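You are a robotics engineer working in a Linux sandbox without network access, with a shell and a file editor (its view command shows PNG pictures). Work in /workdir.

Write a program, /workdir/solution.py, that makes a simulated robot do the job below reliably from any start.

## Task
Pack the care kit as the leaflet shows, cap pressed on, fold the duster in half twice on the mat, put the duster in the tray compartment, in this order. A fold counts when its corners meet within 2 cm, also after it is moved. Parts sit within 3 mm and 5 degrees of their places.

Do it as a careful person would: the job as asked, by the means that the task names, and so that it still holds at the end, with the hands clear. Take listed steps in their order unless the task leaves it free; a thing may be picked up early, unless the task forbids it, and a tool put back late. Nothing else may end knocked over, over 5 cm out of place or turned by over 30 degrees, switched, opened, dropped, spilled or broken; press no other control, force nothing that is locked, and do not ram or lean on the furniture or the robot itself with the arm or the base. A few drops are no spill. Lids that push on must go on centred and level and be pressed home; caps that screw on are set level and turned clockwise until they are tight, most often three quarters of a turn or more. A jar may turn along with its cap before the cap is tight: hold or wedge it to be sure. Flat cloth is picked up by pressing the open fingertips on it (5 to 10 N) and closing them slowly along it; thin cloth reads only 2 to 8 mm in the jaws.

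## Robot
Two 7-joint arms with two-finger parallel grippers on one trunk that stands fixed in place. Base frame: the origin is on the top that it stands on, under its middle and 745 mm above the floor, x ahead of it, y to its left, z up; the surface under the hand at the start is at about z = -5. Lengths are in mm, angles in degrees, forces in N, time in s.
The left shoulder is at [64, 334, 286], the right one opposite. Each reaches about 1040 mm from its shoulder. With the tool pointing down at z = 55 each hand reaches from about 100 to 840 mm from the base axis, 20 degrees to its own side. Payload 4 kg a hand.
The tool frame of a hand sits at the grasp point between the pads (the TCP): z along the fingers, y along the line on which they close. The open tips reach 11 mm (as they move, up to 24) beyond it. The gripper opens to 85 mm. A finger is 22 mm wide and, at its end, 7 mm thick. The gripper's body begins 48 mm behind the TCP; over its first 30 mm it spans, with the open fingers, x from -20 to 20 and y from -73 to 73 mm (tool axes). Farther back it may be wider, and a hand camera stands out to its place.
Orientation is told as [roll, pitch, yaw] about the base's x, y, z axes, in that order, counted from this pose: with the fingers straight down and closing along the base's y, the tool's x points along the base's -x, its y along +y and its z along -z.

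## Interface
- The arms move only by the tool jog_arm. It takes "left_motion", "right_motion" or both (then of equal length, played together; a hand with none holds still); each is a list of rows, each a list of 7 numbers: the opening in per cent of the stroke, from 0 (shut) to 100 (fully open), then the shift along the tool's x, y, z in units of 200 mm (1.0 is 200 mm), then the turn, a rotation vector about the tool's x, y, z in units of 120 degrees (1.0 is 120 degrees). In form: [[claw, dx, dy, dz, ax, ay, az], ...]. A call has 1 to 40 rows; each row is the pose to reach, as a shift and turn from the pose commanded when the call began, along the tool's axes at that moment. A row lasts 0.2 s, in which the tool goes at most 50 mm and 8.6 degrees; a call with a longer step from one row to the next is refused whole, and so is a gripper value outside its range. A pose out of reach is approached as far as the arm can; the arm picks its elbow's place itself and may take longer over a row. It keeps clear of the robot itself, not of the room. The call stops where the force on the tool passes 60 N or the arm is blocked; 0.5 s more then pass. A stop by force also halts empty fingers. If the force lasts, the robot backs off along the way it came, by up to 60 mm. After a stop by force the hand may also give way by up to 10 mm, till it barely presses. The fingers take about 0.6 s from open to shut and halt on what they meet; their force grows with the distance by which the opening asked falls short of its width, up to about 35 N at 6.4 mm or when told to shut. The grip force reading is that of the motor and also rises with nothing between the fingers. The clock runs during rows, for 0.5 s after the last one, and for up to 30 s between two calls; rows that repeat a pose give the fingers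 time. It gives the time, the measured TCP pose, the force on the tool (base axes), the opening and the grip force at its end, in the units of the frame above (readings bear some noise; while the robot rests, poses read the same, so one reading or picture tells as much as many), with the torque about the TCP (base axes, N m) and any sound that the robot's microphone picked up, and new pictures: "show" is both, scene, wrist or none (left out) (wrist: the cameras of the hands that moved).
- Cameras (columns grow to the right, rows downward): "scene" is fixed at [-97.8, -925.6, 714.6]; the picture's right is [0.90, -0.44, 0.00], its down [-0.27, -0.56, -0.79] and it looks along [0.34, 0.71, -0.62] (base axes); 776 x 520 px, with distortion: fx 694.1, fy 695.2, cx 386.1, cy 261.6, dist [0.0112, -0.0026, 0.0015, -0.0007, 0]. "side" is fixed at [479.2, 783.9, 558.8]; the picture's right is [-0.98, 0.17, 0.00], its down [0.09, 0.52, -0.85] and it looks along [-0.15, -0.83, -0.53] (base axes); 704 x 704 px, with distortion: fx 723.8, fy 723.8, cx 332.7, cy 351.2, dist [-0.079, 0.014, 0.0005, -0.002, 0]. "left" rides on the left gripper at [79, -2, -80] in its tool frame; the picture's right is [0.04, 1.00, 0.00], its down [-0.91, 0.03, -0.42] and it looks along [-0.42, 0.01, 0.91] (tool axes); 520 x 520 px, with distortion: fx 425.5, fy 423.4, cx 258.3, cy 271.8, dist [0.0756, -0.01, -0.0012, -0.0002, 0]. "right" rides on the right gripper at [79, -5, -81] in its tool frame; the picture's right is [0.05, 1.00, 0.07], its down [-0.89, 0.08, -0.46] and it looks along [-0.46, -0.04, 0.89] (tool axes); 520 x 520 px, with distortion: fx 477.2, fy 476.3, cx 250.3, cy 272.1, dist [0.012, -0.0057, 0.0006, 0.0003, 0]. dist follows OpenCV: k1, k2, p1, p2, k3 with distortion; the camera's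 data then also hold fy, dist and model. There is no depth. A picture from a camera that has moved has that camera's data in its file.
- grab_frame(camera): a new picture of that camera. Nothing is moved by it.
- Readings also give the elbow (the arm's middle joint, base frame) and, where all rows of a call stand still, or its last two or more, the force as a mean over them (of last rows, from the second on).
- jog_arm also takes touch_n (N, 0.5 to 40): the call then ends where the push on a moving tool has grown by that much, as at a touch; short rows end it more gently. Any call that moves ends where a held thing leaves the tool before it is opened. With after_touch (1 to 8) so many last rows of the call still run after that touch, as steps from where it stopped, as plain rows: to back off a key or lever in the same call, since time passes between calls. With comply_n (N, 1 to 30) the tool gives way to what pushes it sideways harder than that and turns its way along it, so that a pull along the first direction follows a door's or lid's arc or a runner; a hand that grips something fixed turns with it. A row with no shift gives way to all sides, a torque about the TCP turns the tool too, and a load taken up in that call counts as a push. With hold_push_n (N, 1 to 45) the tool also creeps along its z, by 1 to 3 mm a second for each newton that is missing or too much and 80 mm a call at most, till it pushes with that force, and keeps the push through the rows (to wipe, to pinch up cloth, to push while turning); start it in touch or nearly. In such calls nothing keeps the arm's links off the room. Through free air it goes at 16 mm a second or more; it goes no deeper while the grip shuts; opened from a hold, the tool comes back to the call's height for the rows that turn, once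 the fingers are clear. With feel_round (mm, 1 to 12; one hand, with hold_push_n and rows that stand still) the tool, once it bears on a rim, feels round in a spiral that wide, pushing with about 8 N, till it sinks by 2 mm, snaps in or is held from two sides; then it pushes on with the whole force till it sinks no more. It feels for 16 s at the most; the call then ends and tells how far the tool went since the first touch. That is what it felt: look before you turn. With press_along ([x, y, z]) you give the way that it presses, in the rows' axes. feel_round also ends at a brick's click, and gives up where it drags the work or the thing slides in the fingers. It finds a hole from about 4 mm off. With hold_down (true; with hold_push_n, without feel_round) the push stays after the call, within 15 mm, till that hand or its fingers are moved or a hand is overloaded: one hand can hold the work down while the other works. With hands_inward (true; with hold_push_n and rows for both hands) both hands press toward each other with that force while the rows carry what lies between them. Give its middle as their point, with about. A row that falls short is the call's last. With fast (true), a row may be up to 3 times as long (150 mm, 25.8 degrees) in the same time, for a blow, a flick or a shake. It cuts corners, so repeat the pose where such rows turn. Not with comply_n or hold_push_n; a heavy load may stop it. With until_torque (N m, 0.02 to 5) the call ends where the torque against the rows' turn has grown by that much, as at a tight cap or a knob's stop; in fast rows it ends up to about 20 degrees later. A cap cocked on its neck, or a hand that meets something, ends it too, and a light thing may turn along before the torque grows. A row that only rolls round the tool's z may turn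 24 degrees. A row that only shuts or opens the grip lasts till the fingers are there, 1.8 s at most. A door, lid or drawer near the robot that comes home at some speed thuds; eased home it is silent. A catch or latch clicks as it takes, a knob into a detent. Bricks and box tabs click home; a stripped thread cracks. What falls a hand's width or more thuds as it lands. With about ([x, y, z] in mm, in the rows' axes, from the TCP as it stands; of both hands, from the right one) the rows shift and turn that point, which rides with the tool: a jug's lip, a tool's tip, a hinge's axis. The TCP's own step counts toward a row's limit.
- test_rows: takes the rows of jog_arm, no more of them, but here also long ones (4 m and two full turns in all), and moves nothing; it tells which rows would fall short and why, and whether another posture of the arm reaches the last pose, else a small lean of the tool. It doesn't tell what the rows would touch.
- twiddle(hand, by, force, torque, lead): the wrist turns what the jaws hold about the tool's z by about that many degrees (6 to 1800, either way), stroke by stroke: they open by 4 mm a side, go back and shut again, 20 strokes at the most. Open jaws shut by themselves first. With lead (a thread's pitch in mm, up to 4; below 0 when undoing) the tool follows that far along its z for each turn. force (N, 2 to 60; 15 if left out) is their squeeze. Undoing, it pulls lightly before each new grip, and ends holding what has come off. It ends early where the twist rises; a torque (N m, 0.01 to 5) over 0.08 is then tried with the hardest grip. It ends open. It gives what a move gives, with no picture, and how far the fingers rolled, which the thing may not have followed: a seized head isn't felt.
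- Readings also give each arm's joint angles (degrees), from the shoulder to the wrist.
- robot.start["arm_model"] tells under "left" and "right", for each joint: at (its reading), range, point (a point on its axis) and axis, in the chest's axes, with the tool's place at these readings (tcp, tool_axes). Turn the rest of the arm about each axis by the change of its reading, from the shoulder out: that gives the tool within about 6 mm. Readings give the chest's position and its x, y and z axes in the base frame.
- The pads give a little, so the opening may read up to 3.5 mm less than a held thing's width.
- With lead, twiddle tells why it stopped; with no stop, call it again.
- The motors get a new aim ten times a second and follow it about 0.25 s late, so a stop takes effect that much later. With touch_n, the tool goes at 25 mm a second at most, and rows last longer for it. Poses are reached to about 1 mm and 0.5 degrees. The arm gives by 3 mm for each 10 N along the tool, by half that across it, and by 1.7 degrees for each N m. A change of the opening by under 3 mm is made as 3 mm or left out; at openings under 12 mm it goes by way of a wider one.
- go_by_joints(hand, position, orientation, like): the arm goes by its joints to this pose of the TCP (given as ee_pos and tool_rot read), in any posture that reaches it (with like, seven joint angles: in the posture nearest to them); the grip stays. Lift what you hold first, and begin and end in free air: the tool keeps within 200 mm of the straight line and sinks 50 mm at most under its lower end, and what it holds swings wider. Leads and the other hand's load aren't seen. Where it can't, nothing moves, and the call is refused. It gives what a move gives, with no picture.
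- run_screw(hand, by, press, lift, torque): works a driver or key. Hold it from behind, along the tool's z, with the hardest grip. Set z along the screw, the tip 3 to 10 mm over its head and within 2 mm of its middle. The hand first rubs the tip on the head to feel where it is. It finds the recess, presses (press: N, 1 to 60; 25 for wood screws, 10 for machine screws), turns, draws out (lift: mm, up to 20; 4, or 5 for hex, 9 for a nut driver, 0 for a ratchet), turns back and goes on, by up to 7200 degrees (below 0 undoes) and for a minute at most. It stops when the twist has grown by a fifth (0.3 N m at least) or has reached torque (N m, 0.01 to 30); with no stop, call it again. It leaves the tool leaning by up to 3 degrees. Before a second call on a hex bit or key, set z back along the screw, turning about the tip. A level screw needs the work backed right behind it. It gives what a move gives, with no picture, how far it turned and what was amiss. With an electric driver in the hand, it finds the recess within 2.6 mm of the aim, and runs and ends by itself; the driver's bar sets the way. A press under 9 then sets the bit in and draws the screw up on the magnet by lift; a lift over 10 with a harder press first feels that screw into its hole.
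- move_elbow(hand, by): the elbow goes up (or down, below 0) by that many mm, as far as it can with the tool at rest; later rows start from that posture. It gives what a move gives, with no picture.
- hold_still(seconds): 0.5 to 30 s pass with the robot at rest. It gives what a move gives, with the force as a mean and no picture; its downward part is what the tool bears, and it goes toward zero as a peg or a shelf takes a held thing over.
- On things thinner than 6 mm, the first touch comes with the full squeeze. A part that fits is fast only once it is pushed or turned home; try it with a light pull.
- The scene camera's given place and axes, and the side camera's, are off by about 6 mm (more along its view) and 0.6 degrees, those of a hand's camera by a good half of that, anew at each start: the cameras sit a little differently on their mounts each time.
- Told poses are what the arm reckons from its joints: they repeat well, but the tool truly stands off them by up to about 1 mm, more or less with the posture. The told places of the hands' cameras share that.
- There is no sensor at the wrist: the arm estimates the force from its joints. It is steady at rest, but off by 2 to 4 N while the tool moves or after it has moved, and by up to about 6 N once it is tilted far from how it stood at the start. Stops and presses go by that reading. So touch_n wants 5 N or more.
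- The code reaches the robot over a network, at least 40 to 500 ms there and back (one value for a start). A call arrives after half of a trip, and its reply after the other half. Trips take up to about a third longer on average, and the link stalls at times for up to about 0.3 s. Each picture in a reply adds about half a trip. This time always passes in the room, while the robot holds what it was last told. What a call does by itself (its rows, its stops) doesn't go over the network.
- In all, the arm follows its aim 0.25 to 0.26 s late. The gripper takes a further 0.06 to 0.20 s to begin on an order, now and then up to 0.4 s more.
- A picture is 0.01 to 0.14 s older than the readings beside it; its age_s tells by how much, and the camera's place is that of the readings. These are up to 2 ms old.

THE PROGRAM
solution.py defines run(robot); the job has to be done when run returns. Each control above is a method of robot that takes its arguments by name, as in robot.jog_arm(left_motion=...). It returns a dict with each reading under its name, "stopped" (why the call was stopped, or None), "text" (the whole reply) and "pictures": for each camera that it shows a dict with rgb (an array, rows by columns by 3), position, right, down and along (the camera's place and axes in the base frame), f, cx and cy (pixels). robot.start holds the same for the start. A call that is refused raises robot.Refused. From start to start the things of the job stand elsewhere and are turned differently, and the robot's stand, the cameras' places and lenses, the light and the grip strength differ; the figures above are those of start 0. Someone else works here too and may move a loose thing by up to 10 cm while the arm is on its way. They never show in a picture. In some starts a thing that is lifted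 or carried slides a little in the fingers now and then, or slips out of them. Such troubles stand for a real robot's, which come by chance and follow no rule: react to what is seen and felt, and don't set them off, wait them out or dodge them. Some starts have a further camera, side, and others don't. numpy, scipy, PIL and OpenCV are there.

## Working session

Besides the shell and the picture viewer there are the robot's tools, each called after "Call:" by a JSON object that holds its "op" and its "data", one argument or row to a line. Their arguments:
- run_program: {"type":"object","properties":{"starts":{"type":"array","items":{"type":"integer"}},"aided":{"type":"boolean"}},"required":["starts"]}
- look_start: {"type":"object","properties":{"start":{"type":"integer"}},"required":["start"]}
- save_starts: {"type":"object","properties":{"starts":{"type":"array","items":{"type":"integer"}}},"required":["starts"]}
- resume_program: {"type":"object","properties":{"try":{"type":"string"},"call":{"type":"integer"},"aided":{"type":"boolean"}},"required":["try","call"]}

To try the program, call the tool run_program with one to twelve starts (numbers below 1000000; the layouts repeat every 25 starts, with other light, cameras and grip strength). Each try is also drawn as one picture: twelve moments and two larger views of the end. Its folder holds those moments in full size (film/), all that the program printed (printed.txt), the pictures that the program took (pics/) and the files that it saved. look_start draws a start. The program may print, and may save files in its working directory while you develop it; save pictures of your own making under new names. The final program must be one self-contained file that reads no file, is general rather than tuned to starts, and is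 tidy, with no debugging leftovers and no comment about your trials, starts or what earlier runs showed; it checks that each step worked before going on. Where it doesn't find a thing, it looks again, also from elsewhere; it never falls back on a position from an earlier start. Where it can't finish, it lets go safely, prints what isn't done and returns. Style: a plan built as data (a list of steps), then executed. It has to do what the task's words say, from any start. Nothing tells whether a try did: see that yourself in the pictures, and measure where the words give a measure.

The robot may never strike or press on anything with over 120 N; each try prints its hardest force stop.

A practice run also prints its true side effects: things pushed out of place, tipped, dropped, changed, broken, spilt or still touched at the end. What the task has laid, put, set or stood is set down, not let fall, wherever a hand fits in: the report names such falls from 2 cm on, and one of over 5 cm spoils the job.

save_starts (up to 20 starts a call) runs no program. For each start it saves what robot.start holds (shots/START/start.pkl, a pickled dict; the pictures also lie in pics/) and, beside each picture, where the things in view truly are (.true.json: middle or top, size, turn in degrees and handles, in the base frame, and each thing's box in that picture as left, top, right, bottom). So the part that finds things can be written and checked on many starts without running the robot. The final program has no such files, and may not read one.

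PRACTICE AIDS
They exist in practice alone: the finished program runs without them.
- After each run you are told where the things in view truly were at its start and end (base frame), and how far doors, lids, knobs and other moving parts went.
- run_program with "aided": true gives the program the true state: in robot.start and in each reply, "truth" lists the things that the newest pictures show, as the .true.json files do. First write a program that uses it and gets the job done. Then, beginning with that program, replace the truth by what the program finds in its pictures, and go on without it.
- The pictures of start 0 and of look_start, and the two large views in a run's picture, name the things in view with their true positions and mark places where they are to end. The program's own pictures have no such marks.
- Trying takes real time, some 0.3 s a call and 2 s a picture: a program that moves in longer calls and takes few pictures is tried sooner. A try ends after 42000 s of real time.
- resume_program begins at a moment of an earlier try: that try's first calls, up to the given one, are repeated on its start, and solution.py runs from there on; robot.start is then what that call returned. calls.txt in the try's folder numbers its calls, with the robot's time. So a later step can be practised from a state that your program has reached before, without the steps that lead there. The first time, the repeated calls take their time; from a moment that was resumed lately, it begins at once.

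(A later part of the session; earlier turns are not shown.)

```bash
cd /workdir && cat src/c_see.py src/d_things.py
```

```text
# ---------------------------------------------------------------------------------------------
# Seeing
# ---------------------------------------------------------------------------------------------

def sample(image, pixels):
    """The image's values at pixels of any array shape; zero outside it."""
    flat = pixels.reshape(-1, 2).astype(np.float32)
    padded = np.resize(flat, (-(-max(len(flat), 1) // 512), 512, 2))
    values = cv2.remap(image, padded, None, cv2.INTER_LINEAR)
    return values.reshape(-1, *image.shape[2:])[:len(flat)].reshape(pixels.shape[:-1] + image.shape[2:])


def blur(image, sigma):
    return cv2.GaussianBlur(image, (0, 0), sigma)


def sharpness(slope, brightness):
    """From 0 to 1, how surely a change of colour from pixel to pixel is an edge."""
    return slope ** 2 / (slope ** 2 + (1 + 0.015 * brightness) ** 2)


class View:
    """A hand camera's picture. It shares the arm's correction of where that camera sits."""

    def __init__(self, arm, picture):
        self.arm, self.tool = arm, arm.pose
        self.rgb = picture["rgb"].astype(np.float32)
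        self.soft = blur(self.rgb, 0.7)
        axes = np.transpose([picture["right"], picture["down"], picture["along"]])
        self.told = Pose(np.array(picture["position"]), Rotation.from_matrix(axes).as_matrix())
        self.focal = np.array([picture["f"], picture.get("fy", picture["f"])])
        self.middle = np.array([picture["cx"], picture["cy"]])
        self.lens = picture.get("dist", np.zeros(5))
        self.free = np.zeros(self.rgb.shape[:2], np.float32)
        self.free[3:-3, 3:-3] = 1
        for low, high in finger_boxes(arm.gap):
            corners = self.tool.out(box_skin(np.subtract(low, 1.2), np.add(high, 1.2), 100))
            cv2.fillConvexPoly(self.free, cv2.convexHull(self.project(corners).astype(np.int32)), 0)

    @property
    def camera(self):
        return self.told @ self.arm.camera_error

    @cached_property
    def grain(self):
        """The picture smoothed, with how speckled it is as a fourth colour."""
        grey = self.rgb.mean(-1)
        speckle = cv2.medianBlur(abs(blur(grey, 0.6) - cv2.medianBlur(grey, 5)), 5)
        return blur(np.dstack([self.rgb, 25 * np.minimum(speckle, 0.03 * grey)]), 1.5)

    def project(self, points):
        local = self.camera.into(points)
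        x, y = (local[..., axis] / np.maximum(local[..., 2], 1) for axis in (0, 1))
        k1, k2, p1, p2, k3 = self.lens
        r2 = np.minimum(x * x + y * y, 1.5)
        gain = 1 + r2 * (k1 + r2 * (k2 + r2 * k3)) + 2 * np.clip(p1 * y + p2 * x, -0.1, 0.1)
        return np.stack([x * gain + p2 * r2, y * gain + p1 * r2], -1) * self.focal + self.middle

    def sees(self, points, blocks=()):
        """Which points are in the picture and hidden neither by the fingers nor by the blocks."""
        seen = sample(self.free, self.project(points)) > 0.99
        if len(blocks) and seen.any():
            rays = points + np.arange(2, 150, 5)[:, None, None] * unit(self.camera.at - points)
            for block in blocks:
                if block.distance(rays[::3, ::6]).min() < 25:
                    seen &= block.distance(rays).min(0) > 0.5
        return seen

    def edges(self, points, tangents, reach, rough=False):
        """Seek the edge across each outline point: the direction sought, the offset and its weight.

        The edge of a rough thing is sought in a wide band, and also where its speckles begin.
        """
        pixels = self.project(points)
        along = unit(self.project(points + 0.5 * tangents) - pixels)
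        across = along[:, ::-1] * [1, -1]
        offsets = np.arange(-reach - 1, reach + 1.1, 0.5)
        band = np.linspace(-1, 1, 15 if rough else 3)
        half_band = 5 * self.focal[0] / norm(points - self.camera.at)[:, None] if rough else 1.5
        patch = sample(self.rgb if rough else self.soft,
                       pixels + offsets[:, None, None] * across + band[:, None, None, None] * half_band * along)
        colours = patch.mean(0)
        brightness = colours.mean(-1)[2:-2]
        if rough:
            colours = np.dstack([colours, 4 * np.minimum(patch.mean(-1).std(0), 0.12 * brightness.mean())])
        slope = norm(colours[4:] + colours[3:-1] - colours[1:-3] - colours[:-4]) / 3
        offsets = offsets[2:-2, None]
        crest = (slope[1:-1] >= slope[2:]) & (slope[1:-1] >= slope[:-2])
        slant = 0 if rough else norm(patch[-1] - patch[0])[2:-2] / 3
        sure = sharpness(np.maximum(slope - 2 * slant, 0), brightness)
        merit = crest * (sure * slope ** 0.3 * np.exp(-(offsets / reach) ** 2))[1:-1]
        best, each = merit.argmax(0) + 1, np.arange(len(points))
        before, peak, after = (slope[best + step, each] for step in (-1, 0, 1))
        between = np.clip(0.25 * (after - before) / np.maximum(2 * peak - before - after, 1e-6), -0.3, 0.3)
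        return across, offsets[best, 0] + between, sure[best, each] * crest[best - 1, each]

    def match(self, shape, pose, reach, blocks=()):
        """The points of a shape's outline that show, in its own frame, and the edges near them."""
        points, tangents = shape.outline(pose.into(self.camera.at))
        seen = self.sees(pose.out(points), blocks)
        if not seen.any():
            return points[:0], np.empty((0, 2)), np.empty(0), np.empty(0)
        return points[seen], *self.edges(pose.out(points[seen]), tangents[seen] @ pose.axes.T, reach, shape.rough)


def hits(shape, pose, views, blocks=()):
    """From 0 to 1, how well each point of a shape's outline at this pose lies on an edge in the views."""
    matches = (view.match(shape, pose, 4, blocks) for view in views)
    return np.concatenate([[]] + [weights * np.exp(-(offsets / 1.8) ** 4) for _, _, offsets, weights in matches])


def support(shape, pose, views, blocks=()):
    """The share of a shape's outline that lies on edges."""
    found = hits(shape, pose, views, blocks)
    return found.sum() / max(len(found), 30)


def tone_miss(tone, points, views):
    """How far what the views show at the points is from a tone; 1 is a clear miss.

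    A tone is the share of red less that of blue, the log of the brightness against the picture's, and the speckle.
    """
    tones = []
    for view in views:
        if view.sees(points).mean() > 0.7:
            *colour, speckle = np.median(sample(view.grain, view.project(points)), 0) + 3
            tones.append(((colour[0] - colour[2]) / sum(colour), np.log(np.mean(colour) / np.median(view.soft[::8, ::8])),
                          speckle / np.mean(colour)))
    return norm((np.median(tones, 0) - tone) / (0.2, 1.0, 0.5)) if tones else 1.5


def fit(shape, pose, views, give, blocks=(), reaches=(10, 6, 4, 3), pivot=None, camera_give=(0,) * 6):
    """Move a shape until its outline lies on the edges in the views.

    The gives tell how far it, and the camera on the hand, may shift along and turn about their axes.
    It turns about its middle, or else about the pivot.
    """
    pivot = upright(shape.height / 2 * Z if pivot is None else pivot)
    scale = np.r_[give, camera_give].astype(float)
    if not views:
        return pose
    loose, arm = scale > 0, views[0].arm
    camera_error, amounts = arm.camera_error, np.zeros(loose.sum())

    def placed(amounts):
        change = np.zeros(12)
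        change[loose] = amounts * scale[loose]
        arm.camera_error = camera_error @ Pose(change[6:9], spin(change[9:]))
        return pose @ pivot @ Pose(change[:3], spin(change[3:6])) @ pivot.inverse()

    def misses(amounts, targets):
        now = placed(amounts)
        return np.concatenate([[]] + [(view.project(now.out(points)) * across).sum(1) - marks
                                      for view, points, across, marks in targets])

    for reach in reaches:
        now, targets, sureness = placed(amounts), [], []
        for view in views:
            points, across, offsets, weights = view.match(shape, now, reach, blocks)
            targets.append((view, points, across, (view.project(now.out(points)) * across).sum(1) + offsets))
            sureness = np.r_[sureness, weights]
        first = misses(amounts, targets)
        slopes = np.array([(misses(amounts + step, targets) - first) / 0.01 for step in 0.01 * np.eye(len(amounts))])
        change = 0 * amounts
        for tolerance in reach * np.array([1, 0.5, 0.3, 0.2, 0.2, 0.2]):
            weighted = slopes * sureness ** 2 / (1 + ((first + change @ slopes) / tolerance) ** 2)
            change = -np.linalg.solve(weighted @ slopes.T + np.eye(len(amounts)), weighted @ first + amounts)
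        amounts = amounts + change
    return placed(amounts)


def best_fit(shape, guesses, views, give, blocks=(), reaches=(6, 4, 3)):
    """Fit each guess; gives the poses with their support, best first."""
    poses = [fit(shape, guess, views, give, blocks, reaches) for guess in guesses]
    return sorted(((pose, support(shape, pose, views, blocks)) for pose in poses), key=lambda each: -each[1])


def edge_map(views, grid, rough):
    """The edges that the views show on a level grid: sureness and twice their direction, as complex numbers."""
    total, count = 0, 0.3
    for view in views:
        pixels = view.project(grid)
        seen = cv2.erode(sample(view.free, pixels), np.ones((3, 3)))
        image = sample(view.grain if rough else view.soft, pixels)
        slopes = cv2.Sobel(image, -1, 0, 1, scale=0.125) - 1j * cv2.Sobel(image, -1, 1, 0, scale=0.125)
        edges = (slopes ** 2).sum(-1) + 1e-6
        total = total + seen * edges / abs(edges) * sharpness(abs(edges) ** 0.5 / 2, image[..., :3].mean(-1))
        count = count + seen
    return total / count


def seek(shape, rests, views, middle, span, pixel=1.5):
    """Likely poses of a shape around a place, best first. Each rest is a height and turn it may have."""
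    ticks = np.arange(-span, span, pixel)
    grid = level(middle) + ticks[:, None, None] * Y + ticks[None, :, None] * X
    maps, best, which = {}, np.zeros(grid.shape[:2], np.float32), np.zeros(grid.shape[:2], int)
    for index, rest in enumerate(rests):
        points, tangents = shape.outline(rest.into(300 * Z))
        points, tangents = rest.out(points), tangents @ rest.axes.T
        height = round(np.quantile(points[:, 2], 0.4, method="lower"))
        if height not in maps:
            maps[height] = edge_map(views, grid + height * Z, shape.rough)
        cells = np.round(points[:, 1::-1] / pixel).astype(int)
        size = abs(cells).max() + 3
        kernel = np.zeros((2 * size + 1, 2 * size + 1), complex)
        np.add.at(kernel, tuple(cells.T + size), (tangents[:, 0] + 1j * tangents[:, 1]) ** 2 / len(points))
        score = sum(cv2.filter2D(part(maps[height]), -1, blur(part(kernel), 0.7)) for part in (np.real, np.imag))
        which[score > best] = index
        best = np.maximum(best, score)
    peaks = np.argwhere((best == cv2.dilate(best, np.ones((9, 9)))) & (best > 0.1))
    return [rests[which[cell]] + grid[cell] for cell in sorted(map(tuple, peaks), key=lambda cell: -best[cell])]


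def line_outline(start, end, spacing, margin=0.0):
    """Points along a line, short of its ends by the margin, and their tangents."""
    start, end = np.asarray(start, float), np.asarray(end, float)
    length = norm(end - start) - 2 * margin
    count = max(round(length / spacing), 1)
    tangents = np.tile(unit(end - start), (count, 1))
    return start + tangents * (margin + length * (np.arange(count)[:, None] + 0.5) / count), tangents


def joined(outlines):
    return tuple(np.vstack(column) for column in zip(*outlines))


def rectangle_outline(x, y, half_x, half_y, spacing):
    corners = np.array([[1, 1, 0], [-1, 1, 0], [-1, -1, 0], [1, -1, 0]]) * [half_x, half_y, 0] + [x, y, 0]
    return joined(line_outline(corners[index - 1], corners[index], spacing) for index in range(4))


def circle_outline(x, y, z, radius, count):
    spokes = ring(1.0, 0.0, count)
    return radius * spokes + [x, y, z], np.cross(Z, spokes)


class Flat:
    """A shape that is known by lines in one plane."""
    rough, height = False, 0

    def __init__(self, *outlines):
        self.points, self.tangents = joined(outlines)

    def outline(self, _eye):
        return self.points, self.tangents


class Round:
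    """A turned shape, known by its radius at each height and by the rings that show on it."""
    rough = False

    def __init__(self, profile, rings):
        self.profile = profile
        self.radii, self.heights = np.transpose(profile)
        self.half, self.height = (self.radii.max(),) * 2, self.heights.max()
        self.skin = np.vstack([ring(np.interp(z, self.heights, self.radii), z, 18)
                               for z in np.unique(np.r_[self.heights, np.arange(0, self.height, 10)])])
        self.rings = joined(circle_outline(0, 0, z, radius, round(10 + 1.5 * radius)) for radius, z in rings)

    def outline(self, eye):
        outlines = [self.rings]
        for (r0, z0), (r1, z1) in zip(self.profile, self.profile[1:]):
            grazing = (r0 + (r1 - r0) * (eye[2] - z0) / (z1 - z0)) / max(norm(eye[:2]), 1e-6)
            if z1 - z0 > 4 and abs(grazing) < 1:
                for side in (-1, 1):
                    spoke = spin((bearing(eye) + side * np.degrees(np.arccos(grazing))) * Z) @ X
                    outlines.append(line_outline(r0 * spoke + z0 * Z, r1 * spoke + z1 * Z, 2.5))
        points, tangents = joined(outlines)
        rays = points + np.geomspace(1, 90, 14)[:, None, None] * unit(eye - points)
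        inside = norm(rays[..., :2]) < np.interp(rays[..., 2], self.heights, self.radii, 0, 0) - 0.1
        shown = ~inside.any(0)
        return points[shown], tangents[shown]


class Speckled:
    """A box with a speckled skin."""
    rough = True

    def __init__(self, half, height):
        self.half, self.height = half, height
        self.skin = box_skin((-half[0], -half[1], 0), (*half, height), 10)

    def outline(self, eye):
        half, middle = np.r_[self.half, self.height / 2], self.height / 2 * Z
        outlines = []
        for signs in map(np.array, product((-1, 0, 1), repeat=3)):
            if np.count_nonzero(signs) == 2 and (signs * (eye - middle) > half).any():
                centre, along = middle + signs * half, (signs == 0) * half
                outlines.append(line_outline(centre - along, centre + along, 3, margin=3))
        return joined(outlines)


# ---------------------------------------------------------------------------------------------
# The things of the job
# ---------------------------------------------------------------------------------------------

@dataclass(frozen=True, eq=False)
class Part:
    """A part of the kit, with its seat in the tray. Its frame is in the middle of its foot."""
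    name: str
    shape: object
    seat: Pose
    depth: float      # how far it goes into its seat
    overlap: float    # how far down from its top the fingers reach
    tone: tuple

    @property
    def middle(self):
        return self.shape.height / 2 * Z

    @property
    def skin(self):
        return self.shape.skin

    def block(self, pose):
        x, y = self.shape.half
        return Block(pose, (-x, -y, 0), (x, y, self.shape.height), 0 if self.shape.rough else x)

    def turned(self, pose, rotation_vector):
        """The pose turned about the part's middle, in the part's own axes."""
        return pose @ Pose(self.middle, spin(rotation_vector)) @ upright(-self.middle)

    def rest(self, spot, axes):
        """Its pose with these axes, resting on a level surface with its middle above the spot."""
        pose = Pose(-level(axes @ self.middle), axes)
        return pose + spot + -pose.out(self.skin)[:, 2].min() * Z

    def rests(self, floor, fallen, coarse=False):
        """The poses in which it may stand, or also lie, on a level surface at the origin."""
        if self.shape.rough:
            turns = product([0 * X, 90 * X, 90 * Y] if fallen else [0 * X], range(0, 180, 20 if coarse else 12))
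        else:
            turns = [(0 * X, 0)] + [(90 * Y, yaw) for yaw in range(0, 360, 20 if coarse else 6) if fallen]
            turns += [(180 * X, 0)] if fallen and self.shape.height < 2 * self.shape.half[0] else []
        return [self.rest(floor * Z, spin(yaw * Z) @ spin(tip)) for tip, yaw in turns]

    def tone_miss(self, pose, views):
        core = np.vstack([self.middle + share * (self.skin - self.middle) for share in (0.3, 0.7)])
        return tone_miss(self.tone, pose.out(core), views)


STICK = Round([(6, 0), (7, 1), (7, 58), (6, 60)], [(7, 1), (6.1, 60)])
TIN = Part("wax tin", Round([(24, 0), (25, 1.2), (25, 27), (24, 28)], [(25, 1.2), (24.3, 27.8), (20.2, 28)]),
           upright([-66, 60, -14]), 14, 16, (0.0, 0.2, 0.15))
CORK = Part("cork block", Speckled((22.5, 15), 34), upright([-56, -3, -18], 90), 18, 18, (0.12, 0.15, 0.75))
BOTTLE = Part("oil bottle", Round([(15, 0), (16, 1.2), (16, 60), (9, 72), (7.8, 72.1), (7.8, 83), (7, 84)],
                                  [(16, 1.2), (16, 60), (9, 72), (7.4, 83.7)]),
              upright([-60, -66, -24]), 24, 52, (0.33, -0.55, 0.3))
CAP = Part("bottle cap", Round([(11.5, 0), (11.5, 16), (10.5, 17)], [(8.3, 0), (11.5, 0), (10.9, 16.7)]),
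           BOTTLE.seat + 72 * Z, 12, 13, (0.0, 0.5, 0.1))
WHITE = Part("white wax stick", STICK, upright([-130, -69, -24]), 24, 28, (0.03, 0.3, 0.15))
WALNUT = Part("walnut wax stick", STICK, upright([-130, -23, -24]), 24, 28, (0.18, -0.9, 0.3))
BEECH = Part("beech wax stick", STICK, upright([-130, 23, -24]), 24, 28, (0.25, -0.05, 0.2))
BRUSH = Part("wax brush", Round([(7, 0), (8, 1), (8, 54), (8.2, 70), (9.5, 84), (7, 90)],
                                [(8, 1), (8.1, 54), (8.4, 70), (7.1, 90)]),
             upright([-130, 69, -24]), 24, 55, (0.25, -0.3, 0.2))
LOOSE, RACKED = (TIN, CORK, BOTTLE, CAP), (WHITE, WALNUT, BEECH, BRUSH)
EITHER_END_UP = (CORK, WHITE, WALNUT, BEECH)

TRAY_HALF, TRAY_HEIGHT = (168, 100), 30
COMPARTMENT_MIDDLE, COMPARTMENT_HALF, COMPARTMENT_DEPTH = (70, 0), (90, 92), 24
TRAY = Flat(rectangle_outline(0, 0, *TRAY_HALF, 12), rectangle_outline(*COMPARTMENT_MIDDLE, *COMPARTMENT_HALF, 12),
            rectangle_outline(*CORK.seat.at[:2], 15.5, 23, 6),
            *(circle_outline(*part.seat.at[:2], 0, radius, round(8 + radius / 1.5)) for part, radius in
              ((TIN, 25.4), (BOTTLE, 16.5), (WHITE, 7.5), (WALNUT, 7.5), (BEECH, 7.5), (BRUSH, 8.5))))
RACK_HALF, RACK_HEIGHT, RACK_HOLES, RACK_DEPTH = (100, 19), 18, (-75, -25, 25, 75), 14
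RACK_TONE = (0.0, -0.3, 0.25)
RACK = Flat(rectangle_outline(0, 0, *RACK_HALF, 5))
MAT_HALF, MAT_HEIGHT = (175, 190), 3
MAT = Flat(rectangle_outline(0, 0, *MAT_HALF, 12))
LEAFLET_HALF, LEAFLET_RISE, LEAFLET_DEPTH = 210, np.array([138, 0, 262]), 200
LEAFLET = Flat(line_outline(-LEAFLET_HALF * Y, LEAFLET_HALF * Y, 7),
               *(line_outline(side * Y, side * Y + LEAFLET_RISE / 25, 2) for side in (-LEAFLET_HALF, LEAFLET_HALF)))
DUSTER_HALF, DUSTER_SHORT_HALF, FOLDED = 139, 135, 137


def stripe(start, end):
    """Both edges of one of the duster's red lines."""
    aside = 2.15 * np.cross(Z, unit(np.subtract(end, start)))
    return joined(line_outline(start + side * aside, end + side * aside, 12, margin=5) for side in (-1, 1))


DUSTER = Flat(rectangle_outline(0, 0, DUSTER_HALF, DUSTER_SHORT_HALF, 9),
              *(stripe((x, -DUSTER_SHORT_HALF, 0), (x, DUSTER_SHORT_HALF, 0)) for x in (-70, 0, 70)))
STRIP = Flat(*(line_outline((x, 0, 0), (x, -110, 0), 8) for x in (-DUSTER_HALF, DUSTER_HALF)),
             line_outline(-DUSTER_HALF * X, DUSTER_HALF * X, 9), stripe((-DUSTER_HALF, -70, 0), (DUSTER_HALF, -70, 0)),
             *(stripe((x, 0, 0), (x, -110, 0)) for x in (-70, 0, 70)))
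SQUARE = Flat(line_outline(0 * X, 100 * X, 6), line_outline(0 * Y, -100 * Y, 6),
              stripe((70, 0, 0), (70, -90, 0)), stripe((0, -70, 0), (90, -70, 0)))
```

```bash
cd /workdir && cat src/e_bench.py dev/hooks.py dev/hooks2.py dev/tb.py dev/ids.py dry.py
```

```text
# ---------------------------------------------------------------------------------------------
# Finding things
# ---------------------------------------------------------------------------------------------

NOMINAL_TABLE = -5.0
LIKELY = 0.42
WIDE = (14, 9, 6, 4, 3)
OVERVIEW = ((-20, 430), (20, 430), (56, 530))
SWEEP = ((95, 170), (30, 170), (15, 400), (8, 630), (-22, 630), (-20, 400),
         (-30, 170), (-55, 400), (-52, 630), (-90, 400), (-90, 170))


class Bench:
    """What is known of the work on the table, and the ways to look at it."""

    def __init__(self, robot):
        self.body = Body(robot)
        self.left, self.right = self.body.left, self.body.right
        self.tray = self.mat = self.rack = self.leaflet = None
        self.places, self.last_near, self.packed = {}, {}, []
        self.searching, self.tray_moved = True, False

    @property
    def table(self):
        return NOMINAL_TABLE if self.tray is None else self.tray.at[2] - TRAY_HEIGHT

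    def ground(self):
        """The table and the low things on which a part can rest."""
        blocks = [Block(upright(self.table * Z), (-2e3, -2e3, -500), (2e3, 2e3, 0))]
        for pose, (x, y) in ((self.mat, MAT_HALF), (self.rack, RACK_HALF)):
            blocks += [] if pose is None else [Block(pose, (-x, -y, -40), (x, y, 0))]
        if self.tray is not None:
            (x, y), (length, width) = TRAY_HALF, COMPARTMENT_HALF
            near, far = COMPARTMENT_MIDDLE[0] - length, COMPARTMENT_MIDDLE[0] + length
            blocks += [Block(self.tray, (x0, y0, -40), (x1, y1, top)) for x0, y0, x1, y1, top in (
                (-x, -y, near, y, 0), (far, -y, x, y, 0), (-x, -y, x, -width, 0), (-x, width, x, y, 0),
                (-x, -y, x, y, -COMPARTMENT_DEPTH))]
        return blocks

    def floor_at(self, point):
        """The height of the ground under a point."""
        tops = [(block, block.pose.at[2] + block.high[2]) for block in self.ground()]
        return max(top for block, top in tops if block.distance(level(point) + (top - 1) * Z) < 0)

    def parts(self, *without):
        places = self.places | {part: self.tray @ part.seat for part in self.packed}
        return [part.block(pose) for part, pose in places.items() if part not in without]

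    def room(self):
        """The robot's trunk, the leaning leaflet and all that is behind it."""
        blocks = self.body.blocks(self.table)
        if self.leaflet is not None:
            blocks += [Block(self.leaflet, (LEAFLET_DEPTH, -2e3, -500), (2e3, 2e3, 2e3))]
            blocks += [Block(self.leaflet, (LEAFLET_RISE[0] * step / 8, -LEAFLET_HALF, -40),
                             (LEAFLET_DEPTH, LEAFLET_HALF, LEAFLET_RISE[2] * (step + 1) / 8)) for step in range(8)]
        return blocks

    def blocks(self, arm, *without):
        """All that an arm has to keep clear of. While a part is missing, it may stand anywhere."""
        other = self.left if arm is self.right else self.right
        unknown = [Block(upright(self.table * Z), (-2e3, -2e3, 0), (2e3, 2e3, 95))] if self.searching else []
        return self.ground() + self.parts(*without) + self.room() + other.blocks() + unknown

    def look_at(self, arm, target, distance, turn=0.0, pitch=20.0, part=None):
        """Take a picture of a point from as near to the wanted distance, turn and pitch as is safe."""
        blocks, screens = self.blocks(arm), self.parts(part) + self.room()
        changes = product((0, -40, 50, 110, 200), (0, -20, 20, -45, 45), (0, -10, 10, -20, 20, -32, 32))
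        for farther, aside, tip in sorted(changes, key=lambda change: norm(np.divide(change, (60, 30, 12)))):
            axes = hand_axes(bearing(target - arm.shoulder) + 180 + turn + aside, pitch + tip)
            pose = Pose(target - axes @ arm.mount.out((distance + farther) * (Z - 0.08 * Y)), axes)
            if arm.slack(pose) < 3 or arm.clearance([pose], blocks) < 22:
                continue
            sight = np.linspace(target, (pose @ arm.mount).at, 40)
            if part is None or all(block.distance(sight).min() > 3 for block in screens):
                arm.travel(pose, blocks)
                arm.move(pose)
                return [arm.look()]
        return []

    def look_around(self, spots, distance, offset):
        """Pictures of spots on the table, each given by its bearing and distance from the right arm."""
        foot = level(self.right.shoulder) + self.table * Z
        return [view for azimuth, radius in spots for view in self.look_at(
            self.right, foot + spin((azimuth + offset) * Z) @ X * radius, distance, pitch=min(25, radius / 14))]

    def find_tray(self, views):
        rests = [upright((self.table + TRAY_HEIGHT) * Z, yaw) for yaw in range(0, 360, 3)]
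        guesses = seek(TRAY, rests, views, 400 * X, 620, 3)[:4]
        give = (10, 10, 10 if self.tray is None else 0, 0, 0, 3)
        self.tray = confirmed("tray", best_fit(TRAY, guesses, views, give, reaches=(10, 6, 4)), 0.5)
        self.tray_moved = False

    def calibrate(self, arm, views=()):
        """Look at the tray from all round, and correct by it where the camera sits on the hand."""
        views = list(views)
        for distance, turn, pitch in ((360, 0, 10), (260, -80, 5), (260, 0, -15), (260, 80, 5)):
            views += self.look_at(arm, self.tray.out(-85 * X), distance, turn, pitch)
        self.tray = fit(TRAY, self.tray, views, (10, 10, 10, 0, 0, 3), self.parts(), (14, 10, 6, 3, 2),
                        camera_give=(3, 3, 3, 0.4, 0.4, 0.4))
        if support(TRAY, self.tray, views, self.parts()) < 0.6:
            arm.camera_error = upright(np.zeros(3))
            raise Trouble("the tray does not look right from near by")

    def find_mat(self, views):
        rests = [upright((self.table + MAT_HEIGHT) * Z, self.tray.yaw + turn) for turn in range(-44, 45, 2)]
        guesses = seek(MAT, rests, views, self.tray.at, 620, 3)[:4]
        self.mat = confirmed("mat", best_fit(MAT, guesses, views, (10, 10, 0, 0, 0, 3), reaches=(10, 6, 4)), 0.7)

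    def find_leaflet(self, views):
        guesses = [guess for guess in seek(LEAFLET, [upright(self.table * Z, self.mat.yaw)], views, self.mat.at, 700, 3)
                   if 0 < self.mat.into(guess.at)[0] - MAT_HALF[0] < 120]
        self.leaflet = confirmed("leaflet", best_fit(LEAFLET, guesses[:1], views, (10, 10, 0, 0, 0, 1)), 0.5)

    def find_rack(self, views):
        rests = [upright((self.table + RACK_HEIGHT) * Z, yaw) for yaw in range(0, 180, 3)]
        taken = self.ground()[1:] + self.room()
        guesses = (guess for guess in seek(RACK, rests, views, self.right.shoulder + 300 * X, 520, 2.5)[:200]
                   if all(block.distance(guess.out(RACK.points) - 16 * Z).min() > 3 for block in taken)
                   and tone_miss(RACK_TONE, guess.out(0.75 * RACK.points), views) < 0.9)
        self.rack = confirmed("rack", best_fit(RACK, islice(guesses, 3), views, (10, 10, 0, 0, 0, 3)), 0.4)

    def rack_holes(self):
        return [self.rack @ upright([hole, 0, -RACK_DEPTH]) for hole in RACK_HOLES]

    def read_rack(self):
        """See which part stands in which hole of the rack."""
        across = wrap(self.rack.yaw + 90 - bearing(self.rack.at - self.right.shoulder), 180)
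        views = [view for turn in (across, across - np.copysign(150, across))
                 for view in self.look_at(self.right, self.rack.at + 20 * Z, 310, turn, 0)]
        self.rack = fit(RACK, self.rack, views, (3, 3, 0, 0, 0, 2), reaches=(5, 3))
        table = [[self.judge(part, [hole], views, (1.5, 1.5, 0.5, 0, 0, 0))[0] for hole in self.rack_holes()]
                 for part in RACKED]
        order = linear_sum_assignment([[score for _, score in row] for row in table], maximize=True)[1]
        for part, row, hole in zip(RACKED, table, order):
            if row[hole][1] > LIKELY / 2:
                self.places[part] = row[hole][0]

    def is_free(self, point, *without):
        return all(block.distance(point) > 4 for block in self.parts(*without) + self.room())

    def screens(self, part):
        """What may hide a part."""
        return self.ground() + self.parts(part, BOTTLE if part is CAP else part) + self.body.blocks(self.table)

    def judge(self, part, guesses, views, give=None, reaches=(6, 4, 3)):
        """Fit guesses at a part's pose and score them by outline and colour, the best attested first.

        With no give named, the part only slides and turns on level ground.
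        """
        screens, scored = self.screens(part), []
        for guess in guesses:
            up = abs(guess.axes[2])
            pose = fit(part.shape, guess, views, give or np.r_[5 - 4.8 * up, 8 * up], screens, reaches)
            found = hits(part.shape, pose, views, screens)
            score = found.sum() / max(len(found), 30) - 0.3 * part.tone_miss(pose, views) ** 2
            scored.append((score * len(found) ** 0.4, pose, score))
        return [each[1:] for each in sorted(scored, key=lambda each: -each[0])]

    def slots(self, part):
        """The poses that a part has if it stands in one of the holes that take it."""
        holes = [self.tray @ other.seat for other in (RACKED if part in RACKED else [part])]
        holes += self.rack_holes() if part in RACKED else []
        return [hole + rise * Z for hole in holes for rise in range(0, part.depth, 4)
                if part is CAP or self.is_free(hole.out(part.middle), part)]

    def sightings(self, part, views, middle, span, fallen, hints=()):
        """Where the views may show a part, with scores, best first."""
        guesses = list(hints)
        for floor in self.table + np.array([0, RACK_HEIGHT, TRAY_HEIGHT] if fallen else [0]):
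            poses = seek(part.shape, part.rests(floor, fallen), views, middle, span)[:400]
            rises = ((pose, self.floor_at(pose.out(part.middle)) - floor) for pose in poses
                     if self.is_free(pose.out(part.middle), part) and part.tone_miss(pose, views) < 1.3)
            guesses += islice((pose + rise * Z for pose, rise in rises if abs(rise) < 7), 8)
        guesses += [pose for pose in self.slots(part) if fallen and norm(level(pose.at - middle)) < span]
        return self.judge(part, guesses, views)

    def confirm(self, part, guess, fallen):
        """Look from two sides whether a part is about at this pose, and if so note just how it lies."""
        views = [view for turn in (-55, 55)
                 for view in self.look_at(self.right, guess.out(part.middle), 250, turn, -5, part)]
        if not views:
            return False
        tipped = [part.turned(guess, turn) for turn in (0 * Y, 180 * Y, *ring(20, 0, 6))]
        leaning, leaning_score = self.judge(part, tipped, views, (4, 4, 4, 9, 9, 9), WIDE)[0]
        middle = leaning.out(part.middle)
        hints = [rest + level(middle) for rest in part.rests(self.floor_at(middle), fallen, coarse=True)]
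        pose, score = self.sightings(part, views, middle, 70, fallen, hints)[0]
        if score < leaning_score - 0.12:
            pose, score = leaning, leaning_score
        if score > LIKELY:
            self.places[part] = pose
        return score > LIKELY

    def lose(self, part, near):
        """Note that a part has to be looked for again, first round this place."""
        self.places.pop(part, None)
        self.last_near[part] = level(near) + self.table * Z

    def search(self, part):
        """Look for a part that may have fallen or been moved: first near by, then all over the table."""
        self.searching = True
        self.right.move((self.right.raised(self.right.aim, self.table + 140, 0, False), self.right.aim_gap))
        self.right.set_gap(STROKE)
        for views, middle, span in self.surveys(self.last_near.get(part)):
            tried = []
            for guess, score in self.sightings(part, views, middle, span, True):
                if score > LIKELY / 3 and len(tried) < 3 and all(norm(guess.at - other) > 20 for other in tried):
                    tried.append(guess.at)
                    if self.confirm(part, guess, True):
                        self.searching = False
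                        return
        raise Trouble(f"the {part.name} was not found")

    def surveys(self, near):
        """Sets of pictures, taken as they are asked for, each with the middle and span of what it covers."""
        if near is not None:
            yield [view for turn in (-70, 0, 70) for view in self.look_at(self.right, near, 420, turn, 14)], near, 230
        for offset in (0, 17):
            yield self.look_around(SWEEP + OVERVIEW[-1:], 440, offset), self.right.shoulder + 300 * X, 620


def confirmed(name, scored, least):
    """The best of the scored poses, if it scores well enough."""
    if not scored or scored[0][1] < least:
        raise Trouble(f"the {name} was not found")
    return scored[0][0]


def find_furniture(bench, attempt):
    """Find the tray, the mat and the leaflet."""
    park(bench, bench.left)
    views = bench.look_around(OVERVIEW, 600, (0, -18, 14)[attempt % 3])
    bench.find_tray(views)
    bench.calibrate(bench.right, views)
    bench.find_mat(views)
    bench.find_leaflet(views)


def find_parts(bench, attempt):
    """Find the rack and all the parts of the kit."""
    bench.rack, bench.places = None, {}
    views = bench.look_around(SWEEP, 440, (0, 17, -12)[attempt % 3])
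    bench.find_rack(views)
    bench.read_rack()
    for part in LOOSE + RACKED:
        if part not in bench.places:
            sightings = bench.sightings(part, views, bench.right.shoulder + 300 * X, 520, False)
            if not any(score > LIKELY / 2 and bench.confirm(part, guess, False) for guess, score in sightings[:2]):
                bench.search(part)
                bench.searching = True
    bench.searching = False


def park(bench, arm):
    """Put a hand out of the way, high up by its own shoulder: on the outer side once that is known to be free."""
    blocks = bench.blocks(arm)
    for azimuth in np.sign(arm.shoulder[1]) * np.array([-20] if bench.leaflet is None else [70, 110, 30, -20]):
        pose = Pose(arm.shoulder + spin(azimuth * Z) @ X * 150 + 165 * Z, hand_axes(azimuth + 180))
        if arm.clearance([pose], blocks) > 45:
            break
    arm.travel(pose, blocks)



# ---- dev hooks
import pickle, time
_LOG=open('log.txt','w')
def log(*a): _LOG.write(' '.join(str(np.round(x,1).tolist()) if isinstance(x,(np.ndarray,float)) else str(x) for x in a)+'\n'); _LOG.flush()
TRUTH={}
_call=Body.call
def _logged(self,control,**k):
    try: r=_call(self,control,**k)
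    except Trouble as e: log('REFUSED',e); raise
    Body.n=getattr(Body,'n',0)+1
    extra=[l[:200] for l in r['text'].split('\n') if not l.startswith(('left_','right_','chest','t:','picture')) and 'joints allow' not in l]
    for h in ('left','right'):
        if h+'_motion' in k or k.get('hand')==h:
            log('#%d t%.1f'%(Body.n,r['t']),control[:3],h[0],{a:b for a,b in k.items() if a in('touch_n','hold_push_n','feel_round','comply_n')} or '',r[h+'_ee_pos'],r[h+'_tool_rot'],'F',r[h+'_force'],'gap',r[h+'_finger_gap'],r[h+'_finger_force'],'q',[round(x) for x in r[h+'_joint angles']],extra or '')
    return r
Body.call=_logged
class Spy:
    def __init__(s,r):
        s._r=r
        if 'arm_model' not in r.start: r.start['arm_model']=pickle.loads(bytes.fromhex(AM))
        for t in r.start.get('truth',[]): TRUTH[t['name']]=t
    def __getattr__(s,k): return getattr(s._r,k)
    def grab_frame(s,camera):
        r=s._r.grab_frame(camera=camera); Body.n=getattr(Body,'n',0)+1
        for t in r.get('truth',[]):
            o=TRUTH.get(t['name']); TRUTH[t['name']]=t
        Spy.last=r
        log('#%d PIC'%Body.n,camera,getattr(Spy,'tag',''))
        return r

import builtins, traceback, sys
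DATA=[]; TN={p:('small wax tin' if p is TIN else p.name) for p in LOOSE+RACKED}
def print(*a): log('REP !!',*[str(x)[:230] for x in a])
def _stack(): return '/'.join(f.name for f in traceback.extract_stack()[:-2] if f.name not in('<module>','run','carry_out','_run','w','_look','<genexpr>','look_at','_co','_judge') and 'solution' in f.filename)
def _look(self):
    Spy.tag=_stack(); p=self.body.robot.grab_frame(camera=self.name)['pictures'][self.name]
    DATA.append(dict(tag=Spy.tag,n=Body.n,pic={**p,'rgb':cv2.imencode('.png',p['rgb'])[1]},truth=Spy.last.get('truth'),hand=self.name,cam=(self.camera_error.at,self.camera_error.axes),
        reply={k:v for k,v in self.body.reply.items() if k.startswith(('left_','right_'))}))
    return View(self,p)
Arm.look=_look
def terr(part,pose):
    t=TRUTH.get(TN[part])
    return (pose.out(part.middle)-t['centre'],'tilt',round(np.degrees(np.arccos(np.clip(pose.axes[2,2],-1,1)))),t['tilt']) if t else (pose.out(part.middle),'tilt',round(np.degrees(np.arccos(np.clip(pose.axes[2,2],-1,1)))))
def trace(o,name,f):
    g=o[name] if isinstance(o,dict) else getattr(o,name)
    def w(*a,**k):
        t=time.process_time(); r=g(*a,**k); log('TR',name,*f(r,*a,**k),'(%.1fs)'%(time.process_time()-t)); return r
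    o.__setitem__(name,w) if isinstance(o,dict) else setattr(o,name,w)
G_=globals()
trace(Bench,'judge',lambda r,b,p,*a,**k:(_stack().split('/')[-2:],p.name,[round(float(x[1]),2) for x in r[:3]],*(terr(p,r[0][0]) if r else ())))
trace(G_,'plan_transfer',lambda r,b,p,*a:(p.name,)+((r.cost,'pitch',round(np.degrees(np.arctan2(r.grip.axes[2,0],-r.grip.axes[2,2])))) if r else (None,)))
trace(G_,'grip_seen',lambda r,p,g,v,*a:(p.name,(g@r.inverse()).at,spin_of((g@r.inverse()).axes),round(support(p.shape,v.tool@r.inverse(),[v]),2)*100,*terr(p,v.tool@r.inverse())))
trace(G_,'proud_by',lambda r,b,p:(p.name,r,TRUTH and TRUTH[TN[p]]['foot_top_z'][0]-TRUTH['wooden tray']['foot_top_z'][1]-p.seat.at[2]))
def _P(p): return None if p is None else (p.at,p.axes)
def dump_state(b):
    return dict(n=Body.n,**{k:_P(getattr(b,k)) for k in('tray','mat','rack','leaflet')},places={p.name:_P(q) for p,q in b.places.items()},packed=[p.name for p in b.packed],cam=[_P(b.left.camera_error),_P(b.right.camera_error)],searching=b.searching,tcp=b.right.pose.at)
def load_state(b,s):
    N={p.name:p for p in TN}
    for k in('tray','mat','rack','leaflet'): setattr(b,k,s[k] and Pose(*s[k]))
    b.places={N[k]:Pose(*v) for k,v in s['places'].items()}; b.packed=[N[k] for k in s['packed']]; b.searching=s['searching']
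    b.left.camera_error,b.right.camera_error=[Pose(*c) for c in s['cam']]
STATES={}
_carry=carry_out
def _co(b,step):
    STATES[step.name]=dump_state(b); log('REP STEP',step.name,'#%d'%Body.n); return _carry(b,step)
carry_out=_co
_run=run
def run(robot):
    try: _run(Spy(robot))
    except Exception: log('REP CRASH',traceback.format_exc()[-900:])
    finally: pickle.dump(DATA,open('data.pkl','wb')); pickle.dump(STATES,open('states.pkl','wb')); log('REP END')

def tpose(n): t=TRUTH[n]; return upright([*t['centre'][:2],t['foot_top_z'][0]],t['yaw'])
def truth_bench(b,attempt=0):
    T=TRUTH; park(b,b.left)
    if not all(k in T for k in list(TN.values())+['mat','tray compartment','duster']): b.look_around(OVERVIEW,600,0)
    z=T['mat']['top'][2]-3; c=T['tray compartment']
    b.tray=upright([*c['top'][:2],z+30],c['yaw']+90)@upright(-70*X); b.mat=upright(T['mat']['top'],T['mat']['yaw']+90)
    b.leaflet=tpose('leaflet').turned(90*Z)@upright(-95*X) if 'leaflet' in T else b.mat@upright([197,-200,-3])
    S=[tpose(TN[p]) for p in RACKED]; b.rack=upright(level(np.mean([s.at for s in S],0))+(z+18)*Z,S[0].yaw+90)
    b.places={p:tpose(TN[p]) for p in TN if TN[p] in T}; b.searching=False
IDS= {(570.6, 374.9): 3, (528.6, 386.4): 75, (708.0, 376.0): 175, (540.2, 383.5): 23, (527.7, 387.7): 8, (524.4, 394.9): 225, (651.3, 388.3): 5, (729.5, 411.3): 17, (729.5, 375.7): 26, (722.2, 386.5): 21, (583.3, 384.8): 9, (729.5, 397.5): 2, (662.0, 397.7): 11, (701.0, 399.8): 25, (705.1, 364.7): 13, (722.2, 408.7): 6, (601.5, 380.9): 14, (583.5, 364.7): 19, (659.3, 380.7): 100, (664.4, 404.7): 200, (715.1, 378.7): 24, (546.3, 388.9): 125, (663.8, 396.9): 7, (694.1, 386.1): 0, (550.7, 387.5): 150, (722.2, 382.9): 22, (724.3, 411.3): 20, (708.0, 382.0): 10, (708.0, 391.1): 18, (701.0, 387.8): 15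, (629.8, 387.8): 12, (615.3, 373.6): 16, (708.0, 388.9): 50, (558.0, 385.6): 4, (722.2, 392.6): 1}
def sid(robot):
    p=robot.start['pictures'].get('scene') or robot.grab_frame(camera='scene')['pictures']['scene']
    return IDS.get((p['f'],p['cx']))
# dry run of solution.py with a fake robot (no physics, start pictures only)
import sys,os,traceback; sys.path.insert(0,'/workdir'); os.makedirs('/tmp/dry',exist_ok=True); os.chdir('/tmp/dry')
import tu
for n in eval(sys.argv[1]):
    G={'DRY':1}; exec(compile(open('/workdir/solution.py').read(),'solution.py','exec'),G); np=G['np']; Rotation=G['Rotation']; arms={}
    oi=G['Arm'].__init__
    def ni(s,body,name): arms[name]=s; oi(s,body,name)
    G['Arm'].__init__=ni
    class FR:
        class Refused(Exception): pass
        def __init__(s): s.start=tu.start(n); s.start['truth']=list(tu.truth(n).values()); s.r={k:v for k,v in s.start.items() if k!='pictures'}; s.r.update(stopped=None,text=''); s.worst=99
        def grab_frame(s,camera): return s.start
        def setp(s,h,p):
            s.r[h+'_ee_pos']=p.at; s.r[h+'_tool_rot']=Rotation.from_matrix(p.axes@G['FINGERS_DOWN']).as_euler('xyz',degrees=True); s.r[h+'_joint angles']=arms[h].joints_for(p); s.worst=min(s.worst,arms[h].slack(p))
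        def go_by_joints(s,hand,position,orientation,like): s.setp(hand,G['Pose'](np.array(position),Rotation.from_euler('xyz',orientation,degrees=True).as_matrix()@G['FINGERS_DOWN'])); return s.r
        def jog_arm(s,**k):
            for h in arms:
                if h+'_motion' in k: s.setp(h,arms[h].aim); s.r[h+'_finger_gap']=max(3,arms[h].aim_gap)
            return s.r
    r=FR(); G['run'](r); L=open('log.txt').read()
    print(n,'slack %.1f'%r.worst,[l[:150] for l in L.split('\n') if '!!' in l],L[L.index('CRASH'):][-500:] if 'CRASH' in L else '')
```

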